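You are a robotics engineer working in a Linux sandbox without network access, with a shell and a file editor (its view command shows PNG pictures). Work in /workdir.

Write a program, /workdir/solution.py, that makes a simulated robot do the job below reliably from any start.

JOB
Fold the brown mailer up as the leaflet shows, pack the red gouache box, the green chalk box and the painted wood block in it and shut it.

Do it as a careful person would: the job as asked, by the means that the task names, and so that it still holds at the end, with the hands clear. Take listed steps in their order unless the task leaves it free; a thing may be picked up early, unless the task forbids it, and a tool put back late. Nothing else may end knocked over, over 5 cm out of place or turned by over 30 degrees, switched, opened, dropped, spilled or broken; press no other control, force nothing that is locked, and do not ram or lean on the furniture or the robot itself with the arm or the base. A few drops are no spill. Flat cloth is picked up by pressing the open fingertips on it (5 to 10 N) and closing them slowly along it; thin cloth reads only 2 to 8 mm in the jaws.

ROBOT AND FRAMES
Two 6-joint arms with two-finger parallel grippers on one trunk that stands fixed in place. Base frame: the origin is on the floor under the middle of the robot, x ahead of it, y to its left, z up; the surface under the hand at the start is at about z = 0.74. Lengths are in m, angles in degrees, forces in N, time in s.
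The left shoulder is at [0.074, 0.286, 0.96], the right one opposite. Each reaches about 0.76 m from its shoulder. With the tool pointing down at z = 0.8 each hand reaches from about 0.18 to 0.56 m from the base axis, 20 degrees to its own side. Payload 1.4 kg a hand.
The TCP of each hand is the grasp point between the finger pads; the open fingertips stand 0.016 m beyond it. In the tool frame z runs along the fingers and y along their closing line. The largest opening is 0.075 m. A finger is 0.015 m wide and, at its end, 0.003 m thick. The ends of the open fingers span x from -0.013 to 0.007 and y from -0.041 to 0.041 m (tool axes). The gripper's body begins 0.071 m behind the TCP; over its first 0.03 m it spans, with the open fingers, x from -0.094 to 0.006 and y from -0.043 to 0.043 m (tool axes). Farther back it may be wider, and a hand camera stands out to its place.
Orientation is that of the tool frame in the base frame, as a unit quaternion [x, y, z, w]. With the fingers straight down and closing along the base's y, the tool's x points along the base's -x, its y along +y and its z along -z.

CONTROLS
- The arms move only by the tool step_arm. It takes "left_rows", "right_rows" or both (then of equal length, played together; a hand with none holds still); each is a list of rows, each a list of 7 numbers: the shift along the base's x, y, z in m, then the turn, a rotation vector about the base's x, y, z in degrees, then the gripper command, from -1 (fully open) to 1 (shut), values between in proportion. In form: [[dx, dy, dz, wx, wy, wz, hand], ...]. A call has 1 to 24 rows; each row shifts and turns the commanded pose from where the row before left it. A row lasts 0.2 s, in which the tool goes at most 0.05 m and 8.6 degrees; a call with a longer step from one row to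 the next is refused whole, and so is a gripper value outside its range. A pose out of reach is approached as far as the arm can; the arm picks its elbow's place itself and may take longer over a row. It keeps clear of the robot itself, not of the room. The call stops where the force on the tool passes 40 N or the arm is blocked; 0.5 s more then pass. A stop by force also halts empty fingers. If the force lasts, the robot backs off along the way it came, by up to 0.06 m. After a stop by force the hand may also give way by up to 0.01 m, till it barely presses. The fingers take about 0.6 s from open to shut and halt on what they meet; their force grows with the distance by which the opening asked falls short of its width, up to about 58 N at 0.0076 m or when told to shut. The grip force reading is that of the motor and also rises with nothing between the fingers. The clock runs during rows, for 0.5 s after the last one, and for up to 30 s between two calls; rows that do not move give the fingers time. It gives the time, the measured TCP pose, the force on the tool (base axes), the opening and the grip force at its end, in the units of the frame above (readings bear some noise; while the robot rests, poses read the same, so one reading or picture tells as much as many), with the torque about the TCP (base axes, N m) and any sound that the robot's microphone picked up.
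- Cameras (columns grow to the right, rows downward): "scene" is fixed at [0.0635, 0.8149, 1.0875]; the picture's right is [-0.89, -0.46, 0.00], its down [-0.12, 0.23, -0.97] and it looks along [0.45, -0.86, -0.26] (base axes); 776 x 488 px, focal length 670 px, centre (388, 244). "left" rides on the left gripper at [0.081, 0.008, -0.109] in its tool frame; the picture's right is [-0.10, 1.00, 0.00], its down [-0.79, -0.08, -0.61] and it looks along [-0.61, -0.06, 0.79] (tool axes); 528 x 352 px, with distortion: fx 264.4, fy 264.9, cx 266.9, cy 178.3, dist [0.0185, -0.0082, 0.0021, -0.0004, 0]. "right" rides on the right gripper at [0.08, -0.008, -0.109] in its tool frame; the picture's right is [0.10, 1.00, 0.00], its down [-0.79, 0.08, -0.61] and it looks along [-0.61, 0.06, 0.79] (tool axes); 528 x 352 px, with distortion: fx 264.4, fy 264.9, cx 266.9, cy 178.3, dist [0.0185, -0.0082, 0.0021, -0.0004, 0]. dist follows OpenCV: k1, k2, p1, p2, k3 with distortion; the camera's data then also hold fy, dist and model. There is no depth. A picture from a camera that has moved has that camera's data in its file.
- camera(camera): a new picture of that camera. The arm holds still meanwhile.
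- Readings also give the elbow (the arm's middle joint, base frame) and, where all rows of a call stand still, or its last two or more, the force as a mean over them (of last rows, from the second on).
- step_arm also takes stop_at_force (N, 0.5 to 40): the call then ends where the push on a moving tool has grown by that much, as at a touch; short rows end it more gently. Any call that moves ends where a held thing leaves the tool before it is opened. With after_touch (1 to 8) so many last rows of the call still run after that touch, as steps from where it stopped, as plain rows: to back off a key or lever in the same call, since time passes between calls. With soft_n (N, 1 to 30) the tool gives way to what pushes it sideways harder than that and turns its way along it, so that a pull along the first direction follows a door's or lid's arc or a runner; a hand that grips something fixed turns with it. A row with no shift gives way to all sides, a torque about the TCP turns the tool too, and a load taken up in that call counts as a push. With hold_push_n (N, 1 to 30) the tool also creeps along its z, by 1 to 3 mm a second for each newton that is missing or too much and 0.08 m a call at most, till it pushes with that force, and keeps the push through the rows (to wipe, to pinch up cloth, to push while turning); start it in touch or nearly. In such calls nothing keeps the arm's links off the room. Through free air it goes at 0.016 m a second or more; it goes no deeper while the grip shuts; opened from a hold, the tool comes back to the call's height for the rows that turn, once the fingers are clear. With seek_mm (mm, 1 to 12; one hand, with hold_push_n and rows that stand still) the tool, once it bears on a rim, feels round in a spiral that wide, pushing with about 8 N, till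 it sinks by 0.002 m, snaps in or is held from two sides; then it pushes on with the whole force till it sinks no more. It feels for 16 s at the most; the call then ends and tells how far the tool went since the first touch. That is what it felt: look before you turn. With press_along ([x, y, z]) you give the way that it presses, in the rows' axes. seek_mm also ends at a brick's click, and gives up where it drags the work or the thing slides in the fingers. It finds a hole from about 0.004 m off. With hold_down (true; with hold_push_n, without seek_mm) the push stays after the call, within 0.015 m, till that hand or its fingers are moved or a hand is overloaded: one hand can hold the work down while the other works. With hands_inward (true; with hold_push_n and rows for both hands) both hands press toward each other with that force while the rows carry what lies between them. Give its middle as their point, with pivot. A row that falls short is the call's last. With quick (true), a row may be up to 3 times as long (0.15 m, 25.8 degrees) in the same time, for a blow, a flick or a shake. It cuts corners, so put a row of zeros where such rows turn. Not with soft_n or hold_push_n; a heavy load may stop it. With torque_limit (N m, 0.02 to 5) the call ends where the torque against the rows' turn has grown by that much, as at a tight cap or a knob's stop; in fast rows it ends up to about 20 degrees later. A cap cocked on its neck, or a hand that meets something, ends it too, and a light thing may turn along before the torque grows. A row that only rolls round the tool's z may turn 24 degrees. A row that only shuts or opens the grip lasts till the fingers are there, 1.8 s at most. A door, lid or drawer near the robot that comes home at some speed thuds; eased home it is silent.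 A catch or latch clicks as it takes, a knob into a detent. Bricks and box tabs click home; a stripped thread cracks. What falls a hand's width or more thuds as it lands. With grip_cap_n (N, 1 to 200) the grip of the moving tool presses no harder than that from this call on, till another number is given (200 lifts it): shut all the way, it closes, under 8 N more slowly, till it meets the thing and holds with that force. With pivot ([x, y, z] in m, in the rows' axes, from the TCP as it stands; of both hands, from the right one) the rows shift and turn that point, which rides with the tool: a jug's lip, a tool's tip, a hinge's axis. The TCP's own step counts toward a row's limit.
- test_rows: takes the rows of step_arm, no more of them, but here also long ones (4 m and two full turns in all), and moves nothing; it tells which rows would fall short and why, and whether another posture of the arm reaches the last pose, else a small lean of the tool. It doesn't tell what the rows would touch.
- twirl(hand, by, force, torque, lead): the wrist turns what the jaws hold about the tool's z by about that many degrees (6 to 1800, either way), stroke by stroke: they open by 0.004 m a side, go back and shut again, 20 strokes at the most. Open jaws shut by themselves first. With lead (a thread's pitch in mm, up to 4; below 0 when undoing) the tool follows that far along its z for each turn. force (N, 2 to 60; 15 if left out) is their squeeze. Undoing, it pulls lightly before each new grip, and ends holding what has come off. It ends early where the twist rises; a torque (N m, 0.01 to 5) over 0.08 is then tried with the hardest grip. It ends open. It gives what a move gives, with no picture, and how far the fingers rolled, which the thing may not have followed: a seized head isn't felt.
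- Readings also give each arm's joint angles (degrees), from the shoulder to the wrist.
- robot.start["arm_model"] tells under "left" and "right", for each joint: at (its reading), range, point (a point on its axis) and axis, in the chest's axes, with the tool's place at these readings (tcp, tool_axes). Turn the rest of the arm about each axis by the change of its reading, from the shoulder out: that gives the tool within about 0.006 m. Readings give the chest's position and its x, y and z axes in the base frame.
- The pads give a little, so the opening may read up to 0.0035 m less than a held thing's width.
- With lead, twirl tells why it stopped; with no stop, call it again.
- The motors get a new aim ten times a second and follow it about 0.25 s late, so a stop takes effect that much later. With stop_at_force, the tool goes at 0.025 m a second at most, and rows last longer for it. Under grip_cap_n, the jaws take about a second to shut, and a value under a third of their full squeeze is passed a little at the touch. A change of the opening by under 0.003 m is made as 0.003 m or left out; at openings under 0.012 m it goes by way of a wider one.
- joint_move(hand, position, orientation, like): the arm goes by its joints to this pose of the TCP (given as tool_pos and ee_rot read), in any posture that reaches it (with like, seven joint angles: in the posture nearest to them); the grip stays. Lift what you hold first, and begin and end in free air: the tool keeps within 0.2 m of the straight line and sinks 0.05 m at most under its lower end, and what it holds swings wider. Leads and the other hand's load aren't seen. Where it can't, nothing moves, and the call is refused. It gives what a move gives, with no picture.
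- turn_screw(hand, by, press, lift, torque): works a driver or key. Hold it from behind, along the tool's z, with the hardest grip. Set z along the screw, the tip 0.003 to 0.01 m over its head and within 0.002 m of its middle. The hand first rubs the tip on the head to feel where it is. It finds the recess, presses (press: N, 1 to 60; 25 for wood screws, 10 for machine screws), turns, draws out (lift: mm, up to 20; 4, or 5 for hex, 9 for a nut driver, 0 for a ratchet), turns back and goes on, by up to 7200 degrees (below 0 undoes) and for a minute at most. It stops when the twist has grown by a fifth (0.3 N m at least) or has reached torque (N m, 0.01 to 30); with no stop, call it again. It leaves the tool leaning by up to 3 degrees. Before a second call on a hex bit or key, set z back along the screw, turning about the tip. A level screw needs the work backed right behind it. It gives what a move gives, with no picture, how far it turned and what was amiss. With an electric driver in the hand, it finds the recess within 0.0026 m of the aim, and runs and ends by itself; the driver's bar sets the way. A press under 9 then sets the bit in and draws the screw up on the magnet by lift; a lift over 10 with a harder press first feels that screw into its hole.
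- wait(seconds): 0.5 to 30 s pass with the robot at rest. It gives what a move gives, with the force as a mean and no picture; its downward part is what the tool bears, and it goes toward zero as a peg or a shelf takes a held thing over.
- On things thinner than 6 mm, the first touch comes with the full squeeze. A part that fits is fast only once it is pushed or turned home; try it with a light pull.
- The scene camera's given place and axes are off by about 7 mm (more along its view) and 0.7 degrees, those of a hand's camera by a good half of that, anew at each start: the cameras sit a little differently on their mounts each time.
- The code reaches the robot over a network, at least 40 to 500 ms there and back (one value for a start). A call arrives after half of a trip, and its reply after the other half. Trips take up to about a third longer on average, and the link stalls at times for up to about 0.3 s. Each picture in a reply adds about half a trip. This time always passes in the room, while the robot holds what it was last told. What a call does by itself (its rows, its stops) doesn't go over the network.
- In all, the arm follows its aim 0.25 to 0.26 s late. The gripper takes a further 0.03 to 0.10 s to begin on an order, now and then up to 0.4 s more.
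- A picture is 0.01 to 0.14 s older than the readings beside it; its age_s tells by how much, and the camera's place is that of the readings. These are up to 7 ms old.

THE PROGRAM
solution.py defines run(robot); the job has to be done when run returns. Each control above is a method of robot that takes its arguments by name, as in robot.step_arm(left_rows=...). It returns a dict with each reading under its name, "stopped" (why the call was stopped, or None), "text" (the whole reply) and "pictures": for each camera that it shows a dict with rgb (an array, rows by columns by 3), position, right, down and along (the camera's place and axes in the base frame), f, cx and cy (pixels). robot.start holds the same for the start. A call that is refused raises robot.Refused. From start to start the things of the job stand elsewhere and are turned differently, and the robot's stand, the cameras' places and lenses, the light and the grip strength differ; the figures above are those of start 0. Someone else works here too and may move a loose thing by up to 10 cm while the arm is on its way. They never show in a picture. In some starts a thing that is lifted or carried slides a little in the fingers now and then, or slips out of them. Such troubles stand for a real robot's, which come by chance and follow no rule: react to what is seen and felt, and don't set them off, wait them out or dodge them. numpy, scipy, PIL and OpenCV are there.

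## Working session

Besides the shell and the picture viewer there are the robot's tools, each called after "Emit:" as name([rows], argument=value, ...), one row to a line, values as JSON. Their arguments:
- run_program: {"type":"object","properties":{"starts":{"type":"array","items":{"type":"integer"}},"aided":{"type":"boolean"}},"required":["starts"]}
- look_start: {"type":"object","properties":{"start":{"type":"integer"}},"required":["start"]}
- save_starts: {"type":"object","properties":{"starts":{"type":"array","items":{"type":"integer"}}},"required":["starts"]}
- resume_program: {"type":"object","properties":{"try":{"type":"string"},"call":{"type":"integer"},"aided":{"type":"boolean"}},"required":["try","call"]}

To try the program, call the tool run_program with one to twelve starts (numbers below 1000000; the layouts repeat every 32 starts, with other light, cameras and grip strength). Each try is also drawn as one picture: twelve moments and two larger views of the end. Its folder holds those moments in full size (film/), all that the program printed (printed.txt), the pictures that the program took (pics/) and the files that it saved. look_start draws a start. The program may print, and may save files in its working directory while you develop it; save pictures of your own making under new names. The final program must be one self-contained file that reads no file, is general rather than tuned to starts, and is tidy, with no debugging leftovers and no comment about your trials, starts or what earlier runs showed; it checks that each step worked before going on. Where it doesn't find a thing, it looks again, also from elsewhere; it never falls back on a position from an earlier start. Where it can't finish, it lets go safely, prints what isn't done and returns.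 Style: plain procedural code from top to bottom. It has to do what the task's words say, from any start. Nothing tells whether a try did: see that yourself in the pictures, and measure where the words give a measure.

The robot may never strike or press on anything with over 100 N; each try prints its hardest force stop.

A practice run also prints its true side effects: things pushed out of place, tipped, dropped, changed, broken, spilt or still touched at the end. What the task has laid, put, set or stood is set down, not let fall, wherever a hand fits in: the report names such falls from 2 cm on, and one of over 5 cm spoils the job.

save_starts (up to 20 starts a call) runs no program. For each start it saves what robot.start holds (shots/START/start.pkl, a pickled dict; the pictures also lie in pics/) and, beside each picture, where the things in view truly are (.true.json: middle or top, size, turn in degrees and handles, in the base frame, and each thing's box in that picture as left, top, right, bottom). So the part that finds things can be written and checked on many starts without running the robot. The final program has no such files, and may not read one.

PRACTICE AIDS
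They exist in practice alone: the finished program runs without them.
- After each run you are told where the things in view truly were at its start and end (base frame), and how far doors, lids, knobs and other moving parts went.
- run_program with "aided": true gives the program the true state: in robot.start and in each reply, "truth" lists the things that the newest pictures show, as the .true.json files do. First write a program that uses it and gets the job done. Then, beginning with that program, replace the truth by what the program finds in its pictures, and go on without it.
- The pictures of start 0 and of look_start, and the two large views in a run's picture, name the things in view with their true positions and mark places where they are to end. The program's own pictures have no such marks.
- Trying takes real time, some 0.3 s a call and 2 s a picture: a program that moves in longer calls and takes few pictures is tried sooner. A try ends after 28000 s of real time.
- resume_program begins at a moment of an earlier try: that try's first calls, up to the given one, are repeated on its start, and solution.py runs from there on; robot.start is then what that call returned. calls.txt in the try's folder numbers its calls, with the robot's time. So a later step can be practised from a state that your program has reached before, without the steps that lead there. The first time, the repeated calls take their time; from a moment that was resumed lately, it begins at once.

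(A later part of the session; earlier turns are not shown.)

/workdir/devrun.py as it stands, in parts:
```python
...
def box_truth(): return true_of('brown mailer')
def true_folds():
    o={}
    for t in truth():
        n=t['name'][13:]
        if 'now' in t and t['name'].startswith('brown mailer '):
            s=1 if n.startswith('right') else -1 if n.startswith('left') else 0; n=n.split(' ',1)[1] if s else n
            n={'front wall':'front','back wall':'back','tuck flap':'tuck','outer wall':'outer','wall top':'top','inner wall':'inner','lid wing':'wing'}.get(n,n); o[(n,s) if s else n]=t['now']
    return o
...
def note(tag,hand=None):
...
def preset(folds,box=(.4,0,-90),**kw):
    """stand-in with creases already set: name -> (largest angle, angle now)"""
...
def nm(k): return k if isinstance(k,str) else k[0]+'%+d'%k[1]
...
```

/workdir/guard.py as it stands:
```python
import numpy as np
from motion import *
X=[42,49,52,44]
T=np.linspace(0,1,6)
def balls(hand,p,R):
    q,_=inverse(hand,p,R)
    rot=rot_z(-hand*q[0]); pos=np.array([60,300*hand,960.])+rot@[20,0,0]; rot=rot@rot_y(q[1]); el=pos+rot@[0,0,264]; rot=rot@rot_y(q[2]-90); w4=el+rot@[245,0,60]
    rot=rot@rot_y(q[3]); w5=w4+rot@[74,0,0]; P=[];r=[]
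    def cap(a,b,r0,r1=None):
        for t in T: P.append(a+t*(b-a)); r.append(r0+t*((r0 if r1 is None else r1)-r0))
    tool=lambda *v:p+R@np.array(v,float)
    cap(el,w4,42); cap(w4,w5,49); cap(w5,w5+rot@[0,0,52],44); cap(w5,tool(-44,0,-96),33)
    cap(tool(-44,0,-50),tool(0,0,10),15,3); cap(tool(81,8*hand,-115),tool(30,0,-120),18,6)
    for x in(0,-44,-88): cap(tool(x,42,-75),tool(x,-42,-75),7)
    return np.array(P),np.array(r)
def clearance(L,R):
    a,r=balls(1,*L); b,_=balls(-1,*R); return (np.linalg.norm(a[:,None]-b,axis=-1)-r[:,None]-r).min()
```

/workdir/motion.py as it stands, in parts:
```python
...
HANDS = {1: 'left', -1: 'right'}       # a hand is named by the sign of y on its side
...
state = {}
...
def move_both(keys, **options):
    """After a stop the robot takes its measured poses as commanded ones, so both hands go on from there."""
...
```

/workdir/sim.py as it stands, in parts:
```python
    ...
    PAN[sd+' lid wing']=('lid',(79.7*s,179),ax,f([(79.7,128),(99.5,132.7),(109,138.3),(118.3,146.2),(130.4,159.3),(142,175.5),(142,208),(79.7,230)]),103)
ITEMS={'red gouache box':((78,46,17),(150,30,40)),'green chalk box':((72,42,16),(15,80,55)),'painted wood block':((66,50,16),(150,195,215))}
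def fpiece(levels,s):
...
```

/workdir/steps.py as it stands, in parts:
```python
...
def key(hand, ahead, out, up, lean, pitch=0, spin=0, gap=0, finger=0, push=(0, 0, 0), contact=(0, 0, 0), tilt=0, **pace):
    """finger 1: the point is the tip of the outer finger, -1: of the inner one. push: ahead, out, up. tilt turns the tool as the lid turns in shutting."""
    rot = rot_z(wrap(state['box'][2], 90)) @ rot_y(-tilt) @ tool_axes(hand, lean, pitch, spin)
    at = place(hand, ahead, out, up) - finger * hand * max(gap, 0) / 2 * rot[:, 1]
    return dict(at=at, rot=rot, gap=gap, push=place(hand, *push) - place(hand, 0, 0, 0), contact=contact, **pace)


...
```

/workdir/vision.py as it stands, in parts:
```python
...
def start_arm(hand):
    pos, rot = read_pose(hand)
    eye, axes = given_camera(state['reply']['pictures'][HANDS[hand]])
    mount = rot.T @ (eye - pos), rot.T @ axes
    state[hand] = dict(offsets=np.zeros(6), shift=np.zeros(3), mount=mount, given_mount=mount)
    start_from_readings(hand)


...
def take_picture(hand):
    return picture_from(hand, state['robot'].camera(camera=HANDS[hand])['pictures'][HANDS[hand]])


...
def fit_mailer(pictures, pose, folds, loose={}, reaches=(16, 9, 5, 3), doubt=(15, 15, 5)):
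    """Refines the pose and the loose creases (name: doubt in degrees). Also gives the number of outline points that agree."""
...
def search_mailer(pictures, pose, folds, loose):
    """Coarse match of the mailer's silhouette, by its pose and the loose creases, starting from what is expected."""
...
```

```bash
    note('sweep', hand)
    move(hand, far_finger(-30, 60, 22, 40, rows=3), far_finger(-50, 56, 22, 10, rows=4), dict(gap=0), dict(rows=2), grip_cap_n=25)
    note('over', hand)
    caught = read_gap(hand) > 1.5 * CARD
    move(hand, far_finger(-25, 70, 22, 50, rows=4), far_finger(-22, 100, 22, 54, rows=3), far_finger(-22, 150, 70, 54))
    note('free', hand)
    return caught


def fold_ears(hand):
    folds, front, back = state['folds'], ('front ear', -hand), ('back ear', -hand)
    if back in folds:
        look_at_box(['front', 'back', back])
        folds = state['folds']
    if min(folds.get(front, 0), folds.get(back, 0)) > 65:
        return True
    inside = lambda ahead, up, out=52, **more: key(-hand, ahead, out, up, 10, 30, -25, **more)
    move_both({-hand: [inside(-30, 105), *hold(-hand, 3, 52, 10, 30, -25, over=60)], hand: [key(hand, -20, 190, 120, 30, 20)]})
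    note('hold', -hand)
    if folds.get(back, 0) <= 65:
        folds[back] = 86
        sweep_back_ear(hand)
    if folds.get(front, 0) <= 65:
        folds[front] = 86 * pinch_front_ear(hand)
    erect_back_wall(hand)
    move(-hand, inside(3, 10, rows=2), inside(0, 60), inside(-30, 105, 60), aside(-hand))


def bearing(hand, ahead, top, gap, pitch=47, force=0, drag=0, out=87.4, share=1, lean=0, **more):
    """Fingers astride a side of the box; ahead, out and top are the place of the palm's edge."""
    return key(hand, *([ahead, out, top] - tool_axes(hand, lean, pitch) @ PALM * [1, hand, 1]), lean, pitch,
               gap=gap, push=(drag, 0, -force), contact=share * PALM, **more)


def hold_astride(hand):
    k = lambda up, **more: key(hand, 0, 84, up, 3, 30, gap=50, **more)
    return [key(hand, -25, 87, 105, 3, 32, gap=50), k(65), k(25), k(12, rows=2), k(CARD, step=3), k(CARD, push=(0, 0, -15), rows=3)]


def draw_ears_down(hand):
    """Stands both walls upright: the palm drags the front ear along, then the fingers draw the back ear down."""
    move(hand, dict(push=np.zeros(3), rows=2), bearing(hand, -61, 86, 34, 42), bearing(hand, -61, 82, 28, 53), bearing(hand, -61, 73, 28, 53, step=3),
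         bearing(hand, -61, 73, 28, 53, 3, rows=2))
    move(hand, bearing(hand, -46, 70, 28, 53, 4, 1, step=4))
    note('drag', hand)
    move(hand, bearing(hand, -46, 70, 0, 53, 4, rows=3), dict(rows=4), grip_cap_n=14)
    move(hand, bearing(hand, -46, 69, 0, 41, 16, share=0.6, rows=6), dict(rows=2))
    note('stroke', hand)


def astride(hand, outer, inner, ahead=0, pitch=32, **more):
    """outer, inner: the tips of the two fingers at a side wall, as out and up."""
    (out, up), (across, higher) = np.add(outer, inner) / 2, np.subtract(inner, outer)
    return key(hand, ahead, out, up, np.degrees(np.arctan2(higher, -across)), pitch, gap=np.hypot(across, higher), **more)


def scoop_side(hand):
    scooping = lambda angle: key(hand, -10, 90.7 + 108 * cos(angle), 1.5 + 108 * sin(angle), 48, 15 + angle / 6, gap=np.clip(angle - 35, 0, 52), finger=-1)
    move(hand, key(hand, -10, 275, 45, 48, 15), key(hand, -10, 270, 25, 48, 15, rows=4), key(hand, -10, 250, 12, 48, 15, rows=3), dict(scooping(6), step=12),
         *map(scooping, range(10, 86, 5)), astride(hand, (99, 58), (62, 102), rows=3))
    note('in', hand)


def gather_side(hand):
    """Takes up a side that has been rolled before and has sprung half open."""
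    move(hand, astride(hand, (215, 90), (170, 140), -10, 25), astride(hand, (175, 25), (140, 90), -10, 25, step=15), astride(hand, (130, 40), (95, 105), -5, 28, step=8),
         astride(hand, (99, 52), (60, 105), step=8))
    note('gather', hand)


def press_crest(hand):
    """The palm bears on the crest of the rolled side while the fingers knead it, till the tabs click into their slots."""
    crest = lambda top, gap, force=0, out=87, **more: bearing(hand, -40, top, gap, 47, force, out=out, **more)
    state['clicks'] = 0
    move(hand, astride(hand, (95, 36), (66, 36), 28, 47, rows=3), crest(82, 24, out=84, rows=3), crest(76, 24, 5, 84, rows=3), crest(75, 24, 12, 86, rows=2), grip_cap_n=50)
    for _ in range(4):
        for squeeze, keys in [(50, [crest(75, 0, 14, 89, rows=4), dict(rows=2)]),
                              (4, [crest(74, 0, 14, 90, rows=3), crest(72, 0, 28, 92, rows=4), crest(72, 0, 28, 88, lean=-7, rows=5), dict(rows=3)]),
                              (50, [crest(72, 18, 28, 92, rows=4), dict(rows=2)]),
                              (50, [crest(72, 0, 24, lean=-3, rows=4), dict(rows=2)]),
                              (12, [crest(72, 0, 28, 80, lean=-9, rows=5), dict(rows=3)]),
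                              (50, [crest(72, 20, 24, 78, lean=-7, rows=6), dict(rows=2)])]:
            move(hand, *keys, grip_cap_n=squeeze)
            note('crest', hand)
            if state['clicks'] > 1:
                return True
    return state['clicks'] > 0


def leave_side(hand):
    return [dict(push=np.zeros(3), gap=max(26, state[hand]['aim']['gap']), rows=5), key(hand, 5, 87.3, 70, 0, 40, gap=32), key(hand, -25, 87.3, 105, 0, 35, gap=32), aside(hand)]


def fold_side(hand):
    outer, top, inner = [(name, -hand) for name in ('outer', 'top', 'inner')]
    look_at_box([outer, inner] if inner in state['folds'] else ['front', 'back'])
    if state['folds'].get(outer, 0) > 80:
        return True
    move_both({-hand: hold_astride(-hand), hand: [key(hand, -29, 220, 120, 15, 20, gap=60)]})
    note('hold', -hand)
    if state['folds'].get(outer, 0) > 25:
        gather_side(hand)
    else:
        if state['folds'].get(inner, 0) < 15:
            state['folds'][inner] = 25
            lift_edge(hand, -29, 165, 72.5, 18, (48, 75))
        scoop_side(hand)
    state['folds'].update({outer: 50, top: 30, inner: 73})
    move(hand, astride(hand, (99, 52), (48, 86), 5, 35, rows=3))
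    note('level', hand)
    if state['folds'].get(('outer', hand), 0) < 80:
        draw_ears_down(-hand)
    move(hand, astride(hand, (99, 48), (46, 62), 15, 40, rows=3), astride(hand, (98, 42), (50, 46), 26, 46, rows=3))
    note('rolled', hand)
    if press_crest(hand):
        state['folds'].update(dict.fromkeys([outer, top, inner, 'front', 'back'], 90))
    move_both({side: leave_side(side) for side in HANDS})
    note('left', 2)


def look_into_box(hand, item, floor):
    """Tells whether the item lies in the box."""
    move(hand, key(hand, -30, 60, 170, 15, 10, -80, OPEN))
    picture = take_picture(hand)
    score, pose = search_item(item, picture, state['box'], 45, floor)
    note('inbox', hand); state['packed'](item, score, pose, picture)
    move(hand, aside(hand))
    return score > 0.5


def pack(item, floor):
    """Lays the item in the middle of the box, on what lies there already."""
    hand, heading, pitch = pick_up(item)
    if pitch != PACKING_PITCH:
        put_aside(item, hand, heading, pitch)
        return False
    carrying = lambda ahead, out, up, **pace: key(hand, ahead, out, up, 0, PACKING_PITCH, **pace)
    move(hand, dict(rot=carrying(0, 0, 0)['rot']), carrying(-25, 190, 35, step=25), carrying(-25, 165, 97), carrying(-25, 0, 97, step=25), carrying(0, 0, 92))
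    note('carry', hand)
    if holding(hand, item):
        move(hand, carrying(0, 0, floor + 22, step=15), carrying(0, 0, floor + 5, step=3), dict(rows=2))
        note('down', hand)
    move(hand, dict(gap=ITEMS[item][1] + 24), dict(rows=2), key(hand, -5, 0, 100, 0, PACKING_PITCH, gap=OPEN))
    return look_into_box(hand, item, floor)


def on_lid(lid, tuck, reach, off):
    """Ahead and up of a point off the outside of the tuck (reach from its crease) or of the lid (reach below 0)."""
    slope = lid + tuck * (reach > 0)
    return np.array([56.5 - 109.6 * sin(lid) - reach * sin(slope) + off * cos(slope), 70.7 + 109.6 * cos(lid) + reach * cos(slope) + off * sin(slope)])


def clamp_lid(hand):
    """The fingers reach over the flat wing and pinch the edge of the lid."""
    at_lid = lambda out, gap, **more: key(hand, 55, out, 125 + (out - 68) / 3, 72, 3, -90, gap, **more)
    move(hand, key(hand, 20, 210, 150, 50, 15, -55, 60), at_lid(170, 66), at_lid(68, 66, step=20), at_lid(68, 0, rows=6), dict(rows=2), grip_cap_n=30)
    note('clamp', hand)


def fold_tuck(hand):
    def sweeping(tuck, out=45, reach=42):
        ahead, up = on_lid(0, tuck, reach, 7.5)
        return key(hand, ahead, out, up, 70, 10, -90, tilt=np.interp(tuck, [0, 140], [-50, 20]))

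    move(hand, key(hand, 40, 190, 190, 55, 15, -50), sweeping(-30, 130), sweeping(-30), *map(sweeping, np.linspace(-20, 60, 9)))
    note('sweep', hand)
    move(hand, *map(sweeping, np.linspace(70, 138, 8)))
    note('swept', hand)
    pause(4)
    move(hand, *map(sweeping, np.linspace(125, 55, 6)), sweeping(55, 130))
    note('free', hand)


def at_wing(hand, angle, gap, reach=42, **more):
    """The nearer fingertip on the outside of the wing as it stands at this angle."""
    return key(hand, 55 - reach * sin(angle) + 3 * cos(angle), 79.7 + reach * cos(angle) + 2 * sin(angle), 112, 76, 3, -90, gap, finger=-1, **more)


def fold_wing(hand):
    """Sweeps the wing round and ends pinching it against the lid, which also holds the lid."""
    move(hand, dict(at=place(hand, 45, 185, 150)), at_wing(hand, -25, 0, 105), at_wing(hand, -50, 0, 55),
         *[at_wing(hand, a, np.interp(a, [45, 85, 125], [0, 66, 58])) for a in np.linspace(-35, 125, 17)])
    note('sweep', hand)
    move(hand, at_wing(hand, 178, 0, 23, rows=8), dict(rows=3), grip_cap_n=20)
    note('pinch', hand)


def leave_wing(hand):
    return [at_wing(hand, 125, 58, rows=6), at_wing(hand, 85, 62, rows=4), key(hand, 20, 170, 130, 70, 8, -80, 60), key(hand, -20, 230, 150, 40, 15, -55)]


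def look_at_lid():
    return look_at_box(['lid', 'tuck', ('wing', 1), ('wing', -1)], {1: 250, -1: 250}, 220)


def fold_lid_flaps():
    look_at_box([])
    clamp_lid(-1)
    fold_tuck(1)
    fold_wing(1)
    move(-1, *let_go(-1, 40, 100))
    fold_wing(-1)
    pause(5)
    move_both({hand: leave_wing(hand) for hand in HANDS})
    note('left', 2)
    state['folds'].update({'tuck': 80, ('wing', 1): 95, ('wing', -1): 95})
    return True


def shut_lid(hand):
    def around_tuck(lid, tuck, above=0, **pace):
        """One fingertip on the lid and one on the tuck, at the same distance from their crease."""
        tilt = lid + tuck / 2 - 90
        on_top, on_tuck = on_lid(lid, tuck, -36, 1.5), on_lid(lid, tuck, 36, 1.5)
        ahead, up = (on_top + on_tuck) / 2 + (6 + above) * np.array([-sin(tilt), cos(tilt)])
        return key(hand, ahead, 52, up, 70, 7, -90, min(np.linalg.norm(on_top - on_tuck) + above, OPEN), tilt=tilt, **pace)

    def on_top(lid, tilt=8, gap=OPEN, **more):
        ahead, up = on_lid(lid, 0, -36, 1.5) + 6 * np.array([-sin(tilt), cos(tilt)])
        return key(hand, ahead, 52, up, 70, 7, -90, gap, finger=1, tilt=tilt, **more)

    first = look_at_lid()[0]
    if first > 84:
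        return True
    first = np.clip(first, 0, 45)
    state['folds'].update(lid=90, tuck=90)
    move(hand, key(hand, 40 - first, 170, 220, 55, 15, -50, 60), around_tuck(first, 85, 45), around_tuck(first, 85, 10, step=12), around_tuck(first + 2, 95, rows=4),
         around_tuck(max(first, 10), 122, rows=6), grip_cap_n=6)
    note('V', hand)
    for lids in [(15, 20, 25, 30, 35, 40, 44, 48), (52, 55), (58, 60, 62, 64, 66)]:
        move(hand, *[around_tuck(lid, 122) for lid in lids if lid > first])
        note('L%d' % lids[-1], hand)
    move(hand, on_top(71, 22, 42, rows=5), on_top(75, gap=56, rows=5), on_top(78, rows=4))
    note('open', hand)
    move(hand, *map(on_top, range(81, 91, 3)), on_top(90, push=(0, 0, -7), rows=3))
    note('down', hand)
    pause(5)
    move(hand, on_top(90, rows=2), on_top(70, rows=4), key(hand, -30, 170, 130, 50, 15, -50))
    note('free', hand)


def jobs():
    floors = CARD + np.cumsum([0] + [height for _, _, height, _ in ITEMS.values()])
    return [('turn', 'turning the blank', turn_blank), ('edge', "lifting the front wall's edge", start_front_wall), ('back', 'folding the back wall', fold_back_wall),
            ('front', 'folding the front wall', fold_front_wall), ('box', 'turning the box', turn_box),
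            *[('ears%+d' % hand, 'folding the %s ears' % HANDS[hand], fold_ears, hand) for hand in HANDS],
            *[('side%+d' % hand, 'locking the %s side' % HANDS[hand], fold_side, hand) for hand in HANDS],
            *[(item[:3], 'packing the ' + item, pack, item, floor) for item, floor in zip(ITEMS, floors)],
            ('flaps', 'folding the wings and the tuck', fold_lid_flaps), ('shut', 'shutting the lid', shut_lid, -1)]
E
python3 - <<'E'
d=open('/workdir/devrun.py').read()
d=d.replace("def mark(name):\n    pickle.dump((state['robot'].ncalls,{k:v for k,v in state.items() if k!='robot'})","def keep(): return {k:v for k,v in state.items() if k not in('robot','dev') and not callable(v)}\ndef mark(name):\n    pickle.dump((state['robot'].ncalls,keep())")
d=d.replace("{k:v for k,v in state.items() if k!='robot'}","keep()")
d=d.replace("state.clear(); state.update(st,robot=s); return s","state.clear(); state.update(st,robot=s); hooks(); return s")
d=d.replace("    state.clear(); LAST.clear()\n","    state.clear(); LAST.clear(); hooks()\n")
d=d.replace("o=getattr(s.r,name)(**kw); s.ncalls+=1","o=getattr(s.r,name)(**kw); s.ncalls+=1\n        if name=='camera': SEEN.append(o.get('truth') or [])")
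d+='''
SEEN=[]; OVERRIDE=[True]
def merge(n):
    T={t['name']:t for t in truth()}
    for L in SEEN[-n:]: T.update({t['name']:t for t in L})
    if T: state['reply']['truth']=list(T.values())
def nm(k): return k if isinstance(k,str) else k[0]+'%+d'%k[1]
def dump(tag,*data):
    if type(state['robot']).__name__!='Sim': pickle.dump((*data,keep()),open('%s%03d.pics'%(tag,state['robot'].ncalls),'wb'))
def half(p): return dict(p,rgb=p['rgb'].astype('f2'),warmth=p['warmth'].astype('f2'),blueness=p['blueness'].astype('f2'))
def looked(pics,loose,pose,folds,agree,n):
    merge(len(pics)); T=true_folds(); B=box_truth(); dump('look',list(map(half,pics)),loose,T,B); bad=''
    txt=' '.join('%s %.0f/%s'%(nm(k),folds[k],'%.0f'%T[k] if k in T else '?') for k in loose)
    if B is not None:
        d=pose-B; d[2]=wrap(d[2]); txt+=' err%s'%d
        if np.hypot(*d[:2])>18 or abs(d[2])>5: bad=' WRONG POSE'; pose=B.copy() if OVERRIDE else pose
    for k in loose:
        if k in T and abs(T[k]-folds[k])>15: bad+=' WRONG '+nm(k); folds[k]=T[k] if OVERRIDE else folds[k]
    state['box']=pose; note('look'); print('         agree %d/%d'%(agree,n),txt,bad,flush=True); return pose,folds
def item_err(item,pose):
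    t=true_of(item)
    if t is None: return '?'
    d=pose-t; d[2]=wrap(d[2],180); return str(d)
def hovered(item,score,pic): merge(1); dump('item',half(pic),item,true_of(item)); print('         %s score %.2f at %s err %s grip %s'%(item[:5],score,state['items'][item],item_err(item,state['items'][item]),np.array(grip_for(state['items'][item]))))
def packed(item,score,pose,pic):
    merge(1); dump('in',half(pic),item,true_of(item)); t=true_of(item); B=box_truth()
    print('         %s score %.2f err %s'%(item[:5],score,item_err(item,pose)),'' if t is None or B is None else 'from box %s'%np.r_[(t-B)[:2],wrap(t[2]-B[2]-90,180)],[(round(x['centre'][2]*1000-740),x.get('tilt',0)) for x in truth() if x['name']==item])
def surveyed():
    merge(4); print('         edge',state['edge'],'far',state['far'],'lid hand',state['lid_hand'],'box',state['box'],*['%s %.2f %s'%(i[:3],s,item_err(i,p)) for i,(s,p) in state['found'].items()])
    m=np.dstack([state['table']*120,state['table']*120+state['work area']*100,state['work area']*100]).astype('u1')
    for p in state['items'].values(): m[distance_to(p)<25]=255
    cv2.imwrite('map.png',m[::-1,::-1])
def hooks(): state.update(looked=looked,hovered=hovered,packed=packed,surveyed=surveyed)
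def whole(first=None,last=None,tries=4):
    if not first: survey(); mark('survey'); clear_work_area(); mark('cleared')
    J=jobs(); names=[j[0] for j in J]
    for name,what,*job in J[names.index(first) if first else 0:names.index(last)+1 if last else None]:
        print('==',name); EXACT[:]=[1]*name.startswith('side'); persist(what,*job,tries=tries); mark(name)
    if not last: withdraw(); full('end')
'''
d=d.replace("if EXACT and hand in(1,-1):","if EXACT and tag=='crest':")
open('/workdir/devrun.py','w').write(d)
E
cat > solution.py <<'E'
import sys; sys.path.insert(0,'/workdir')
from devrun import *
def run(robot): guarded(robot,whole)
E
cat > dry.py <<'E'
"""run solution.py on the stand-in through the same wrapper"""
import sys,os,runpy; sys.path.insert(0,'/workdir')
from sim import Sim
n=int(sys.argv[1]); d='/tmp/dry%d'%n
os.makedirs(d,exist_ok=True); os.chdir(d)
import devrun
s=Sim(n,err=1,seed=n); s.cards={(0,0):0}; devrun.SHOW[0]=4
mark=devrun.mark
def both(name): mark(name); devrun.save('d%d_%s'%(n,name))
devrun.mark=both
runpy.run_path('/workdir/solution.py')['run'](s)
E
(timeout 570 python3 dry.py 23 > /tmp/d23.txt 2>&1 &) ; timeout 570 python3 dry.py 15 > /tmp/d15.txt 2>&1; grep -v '^\s*$' /tmp/d23.txt | cut -c1-200 | head -70
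```

```text
 31  25 survey  {} <>
MARK survey call 31 real 27
Traceback (most recent call last):
  File "/workdir/devrun.py", line 81, in guarded
    try: f()
         ~^^
  File "/workdir/devrun.py", line 159, in whole
    if not first: survey(); mark('survey'); clear_work_area(); mark('cleared')
                                            ~~~~~~~~~~~~~~~^^
  File "/workdir/steps.py", line 223, in clear_work_area
    find_items(ITEMS, views=2)
    ~~~~~~~~~~^^^^^^^^^^^^^^^^
  File "/workdir/steps.py", line 118, in find_items
    need(pose is not None, 'the %s was not found' % item)
    ~~~~^^^^^^^^^^^^^^^^^^^^^^^^^^^^^^^^^^^^^^^^^^^^^^^^^
  File "/workdir/steps.py", line 52, in need
    raise Trouble(what)
motion.Trouble: the green chalk box was not found
MARK failed call 43 real 37
```

```bash
cd /workdir; sed -i 's/(15,80,55)/(20,80,72)/; s/(150,195,215)/(165,195,215)/' sim.py; (timeout 575 python3 dry.py 23 > /tmp/d23.txt 2>&1 &) ; timeout 575 python3 dry.py 15 > /tmp/d15.txt 2>&1; grep -v '^\s*$' /tmp/d23.txt | cut -c1-200 | head -70
```

```text
 31  25 survey  {} <>
MARK survey call 31 real 24
         edge 3.0 far 785.0 lid hand -1 box [ 320.5  168.6 -131.3] red 1.08 [ 0.6 -1.8 -0.4] gre 1.94 [ 2.8 -1.2 -0.2] pai 0.95 [ 2.   1.3 -1. ]
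 42  41 hover  r e(-2,2,-2) w1 F(0,0,0) g75  {} <>
         red g score 1.32 at [ 222.5 -161.7   43.6] err [ 0.5  0.3 -0.4] grip [ -1.   43.6 -21. ]
 43  46 grasp  r e(-1,-1,-1) w0 F(0,-1,4) g46  {rf1|red gouache box 13 rf-1|red gouache box 15} <>
 46  54 parked r e(6,-2,4) w6 F(0,0,0) g75 margin-2  {rf1|red gouache box 12 rf-1|red gouache box 13} <>
 48  57 hover  r e(-2,2,-3) w1 F(0,0,0) g75 margin-3  {} <>
         green score 1.90 at [ 352.  -153.6   -6.5] err [ 1.   0.4 -0.5] grip [-1.  -6.5 21. ]
 49  61 grasp  r e(1,0,-1) w0 F(0,0,0) g42  {rf1|green chalk box 6 rf-1|green chalk box 12} <>
 52  70 parked r e(4,1,7) w1 F(0,0,0) g75  {rf1|green chalk box 13 rf-1|green chalk box 12} <>
MARK cleared call 52 real 50
== turn
 55  73 seen 388 box(-1,-1,0)  {} <>
 60  84 drag   l e(-2,0,1) w0 F(-2,0,3) g0 r e(2,-3,1) w1 F(1,-1,6) g0 box(69,-65,-40)  {rf-1|rW 13 lf1|lfe 11 lf-1|lfe 11} <>
 64  88 seen 431 box(0,-2,0)  {rf-1|rW 6} <>
 69  96 drag   l e(0,-1,0) w1 F(-1,1,2) g0 r e(2,-2,1) w1 F(2,-1,6) g0 box(6,-12,-5)  {rf-1|rW 12 lf1|rfe 7 lf-1|rfe 7} <>
 73  99 seen 393 box(0,0,1)  {rf-1|rW 6} <>
MARK turn call 73 real 65
== edge
 76 112 top    l e(0,-2,1) w0 F(0,5,3) g60 F=46  {lf1|table 13 lf1|F 8} <>
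 79 122 top    l e(2,-16,-5) w3 F(0,1,2) g60 F=80 CLEAR38  {lf1|F 8 lf1|table 13} <>
 80 124 set    l e(1,4,-1) w1 F(0,0,0) g60 F=44  {} <>
 84 129 look   box(-1,-1,0)  {rf-1|base 17} <>
         agree 496/1 front 46/44 back 0/-0 err[ 1.4  1.3 -0.3] 
MARK edge call 84 real 78
== back
 88 144 top    r e(-2,-2,2) w1 F(-1,4,3) g60 T=48 CLEAR44  {lf1|Lid 8 lf-1|Lid 9 rf-1|table 12 rf-1|T 9} <>
 91 154 top    r e(1,-15,-6) w3 F(0,1,2) g60 T=83 CLEAR31  {lf1|Lid 9 lf-1|Lid 9 rf-1|T 8 rf-1|table 14} <>
 92 156 set    r e(2,4,1) w1 F(0,0,0) g60 T=46 CLEAR39  {lf1|Lid 9 lf-1|Lid 9} <>
 94 166 pinch  r e(0,2,-3) w1 F(-3,3,2) g3 F=26 T=43 box(-2,-3,1)  {lf1|Lid 9 lf-1|Lid 9 rf1|T 19 rf-1|T 15} <>
 95 170 up     r e(-3,0,-2) w1 F(-1,1,2) g3 B=82 Lid=5 T=-14  {rf1|T 15 rf-1|T 10} <>
 97 175 let go r e(2,1,5) w1 F(0,0,0) g40 B=42 Lid=2 T=5  {rf1|T 10 rf-1|T 10} <>
 98 180 under  r e(-2,-1,-2) w0 F(0,0,0) g0 B=47 box(-1,-4,1)  {} <>
100 188 dwelt  r e(-1,-4,0) w0 F(-1,1,4) g0 B=147 Lid=0 rbe=-19 lbe=-19  {rf-1|B 6} <lbe|lO 5 base|rbe 24 base|lbe 24 rbe|rO 5>
103 194 free   r e(2,2,3) w1 F(0,0,0) g0 B=88 rbe=-5 lbe=-5  {} <base|rbe 22 base|lbe 21>
106 197 look   box(-1,-1,0)  {} <>
         agree 367/1 front 27/26 back 87/88 err[ 1.5  0.7 -0.2] 
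MARK back call 106 real 109
== front
108 205 hold   r e(2,3,2) w0 F(-1,2,22) g0 B=82 box(-2,-2,1) margin1 CLEAR17  {rf1|base 14 rf-1|base 12} <>
111 217 dwelt  l e(1,-5,1) w1 F(0,-1,5) g0 F=142 rfe=-11 lfe=-11 CLEAR41  {} <lfe|lO 5 base|rfe 15 base|lfe 17 rfe|rO 5>
114 227 free   l e(1,1,3) w1 F(0,0,0) g0 F=87 rfe=-2 lfe=-2 margin1  {} <base|rfe 13 base|lfe 16>
117 229 look   box(-1,0,0)  {} <>
         agree 375/1 front 84/87 back 82/82 err[ 0.8  0.4 -0.2] 
MARK front call 117 real 119
== box
119 238 grip   r e(0,1,-1) w0 F(0,0,0) g3 F=89 box(-1,-2,0) margin3  {rf1|F 5 rf-1|F 5} <>
121 245 turned r e(3,-1,5) w1 F(0,0,0) g40 F=87 box(4,-5,0)  {rf1|F 11 rf-1|F 9} <>
124 247 look   box(0,-1,0)  {} <>
         agree 480/1 front 77/87 back 83/82 err[-0.1  0.6 -0.2] 
MARK box call 124 real 123
== ears+1
125 252 hold   r e(0,2,3) w0 F(-5,2,30) g0  {rf1|base 21 rf-1|base 9} <>
127 257 sweep  l e(-1,0,0) w0 F(0,1,0) g0 B=87 lbe=51 margin-8  {} <>
128 259 sweep  l e(-3,0,-1) w1 F(-1,1,0) g0 B=83 lbe=100  {} <>
129 261 sweep  l e(1,-2,3) w1 F(0,0,1) g0 B=60 lbe=148  {} <>
131 265 dwelt  l e(-3,3,-8) w2 F(0,0,1) g0 box(2,0,0)  {} <>
132 267 free   l e(-1,1,1) w1 F(0,0,0) g0 B=61 lbe=90  {} <>
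134 275 sweep  l e(0,2,-1) w2 F(0,1,0) g0 F=90 lfe=52  {} <>
135 277 sweep  l e(2,2,0) w0 F(0,1,0) g64 F=87 lfe=114 box(3,1,0)  {lf1|lfe 5} <lfe|lO 6>
136 279 over   l e(2,0,0) w1 F(-1,2,5) g3 F=89 lfe=180  {lf1|lfe 6 lf-1|F 11 lf1|F 7} <>
137 282 free   l e(4,1,3) w1 F(0,0,0) g54 F=82 lfe=106  {lf1|F 7 lf1|lfe 6 lf-1|F 9} <>
140 293 erect  l e(-1,-2,0) w1 F(0,0,0) g0 B=87 lW=3 box(4,3,0)  {} <>
144 299 look   box(-2,2,0)  {rf1|base 19 rf-1|base 9} <>
         agree 415/1 front 107/82 back 88/87 back ear-1 84/90 err[ 2.2 -1.8 -0.2]  WRONG front
145 303 hold   r e(0,2,3) w0 F(-5,2,30) g0  {rf1|base 21 rf-1|base 9} <>
147 310 sweep  l e(2,0,1) w1 F(0,0,0) g0  {} <>
148 312 sweep  l e(0,1,-1) w0 F(0,0,0) g64 lfe=113  {} <>
149 315 over   l e(-1,1,-1) w0 F(0,1,-2) g3 F=90 lfe=180 box(-1,3,0)  {lf1|lfe 5 lf-1|F 6} <>
```

```bash
cd /workdir; grep -v '^\s*$' /tmp/d23.txt | cut -c1-200 | tail -n +71 | grep -E 'MARK|Trouble|Trying|==' ; cat > t12.py <<'E'
from devrun import *
import sys
ims=[]
for F,label in [({'front wall':(140,78),'back wall':(140,82),'tuck flap':(30,8),'left front ear':(160,85),'left back ear':(150,84)},'left folded'),({'front wall':(140,82),'back wall':(140,78),'tuck flap':(30,8),'front ear':(160,86),'right back ear':(80,40),'left back ear':(150,84),'left inner wall':(60,25)},'b')]:
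    s=preset(F,render=True)
    for h in HANDS: start_arm(h) if 0 else None
    T=true_folds()
    for view in [(-70,150,170,10,15,-50,0),(-12,170,165,8,0,-85,75),(-12,190,150,12,0,-85,75),(-15,150,175,3,0,-85,75)]:
        move_both({h:[key(h,*view)] for h in HANDS}); pics=[take_picture(h) for h in HANDS]; note('v')
        loose=['front','back']+[(n,k) for n in('front ear','back ear') for k in HANDS]+[('inner',-1)]
        f0={**T,**{k:85 for k in loose},'front':81,'back':81,('inner',-1):25}
        p,Fs=search_mailer(pics,state['box']+[5,-5,1],f0,loose); p,Fs,ag=fit_mailer(pics,p,Fs,dict.fromkeys(loose,8))
        print(view,ag,p-box_truth(),' '.join('%s %.0f/%.0f'%(nm(k),Fs[k],T[k]) for k in loose))
        ims.append(cv2.resize(np.uint8(pics[0]['rgb'])[...,::-1],None,fx=.7,fy=.7))
cv2.imwrite('v/i.png',np.vstack([np.hstack(ims[:4]),np.hstack(ims[4:])]))
E
python3 t12.py
```

```text
    print('==',name); EXACT[:]=[1]*name.startswith('side'); persist(what,*job,tries=tries); mark(name)
    raise Trouble(what)
motion.Trouble: folding the left ears
MARK failed call 193 real 173
  3   3 preset F=79 B=82 T=9 lbe=85 lfe=86  {} <>
  6   6 v       {} <>
(-70, 150, 170, 10, 15, -50, 0) 479 [ 1.5746 -0.2528  0.0002] front 74/79 back 82/82 front ear+1 85/-0 front ear-1 85/86 back ear+1 0/-0 back ear-1 80/85 inner-1 1/-0
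  9   8 v       {} <>
(-12, 170, 165, 8, 0, -85, 75) 389 [ 0.729  -0.3939 -0.0122] front 79/79 back 83/82 front ear+1 1/-0 front ear-1 82/86 back ear+1 1/-0 back ear-1 84/85 inner-1 0/-0
 12   9 v       {} <>
(-12, 190, 150, 12, 0, -85, 75) 362 [-1.2878  0.0692 -0.0033] front 79/79 back 82/82 front ear+1 -0/-0 front ear-1 85/86 back ear+1 -0/-0 back ear-1 86/85 inner-1 -1/-0
 15  10 v       {} <>
(-15, 150, 175, 3, 0, -85, 75) 408 [ 1.1181 -0.2772 -0.0034] front 79/79 back 82/82 front ear+1 0/-0 front ear-1 84/86 back ear+1 0/-0 back ear-1 83/85 inner-1 1/-0
  3   3 preset F=82 B=79 T=9 rbe=41 rfe=87 lbe=85 lfe=87 lI=26  {} <>
  6   6 v       {} <>
(-70, 150, 170, 10, 15, -50, 0) 460 [ 1.5426 -0.3012  0.0125] front 76/82 back 79/79 front ear+1 85/87 front ear-1 85/87 back ear+1 42/41 back ear-1 82/85 inner-1 26/26
  9   8 v       {} <>
(-12, 170, 165, 8, 0, -85, 75) 393 [ 0.6692 -0.0191 -0.0063] front 82/82 back 79/79 front ear+1 85/87 front ear-1 85/87 back ear+1 54/41 back ear-1 84/85 inner-1 25/26
 12   9 v       {} <>
(-12, 190, 150, 12, 0, -85, 75) 371 [-1.3124 -0.5757  0.0012] front 83/82 back 78/79 front ear+1 85/87 front ear-1 85/87 back ear+1 69/41 back ear-1 86/85 inner-1 28/26
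 15  10 v       {} <>
(-15, 150, 175, 3, 0, -85, 75) 433 [ 1.0648 -0.0985  0.0071] front 83/82 back 78/79 front ear+1 85/87 front ear-1 84/87 back ear+1 41/41 back ear-1 84/85 inner-1 25/26
```

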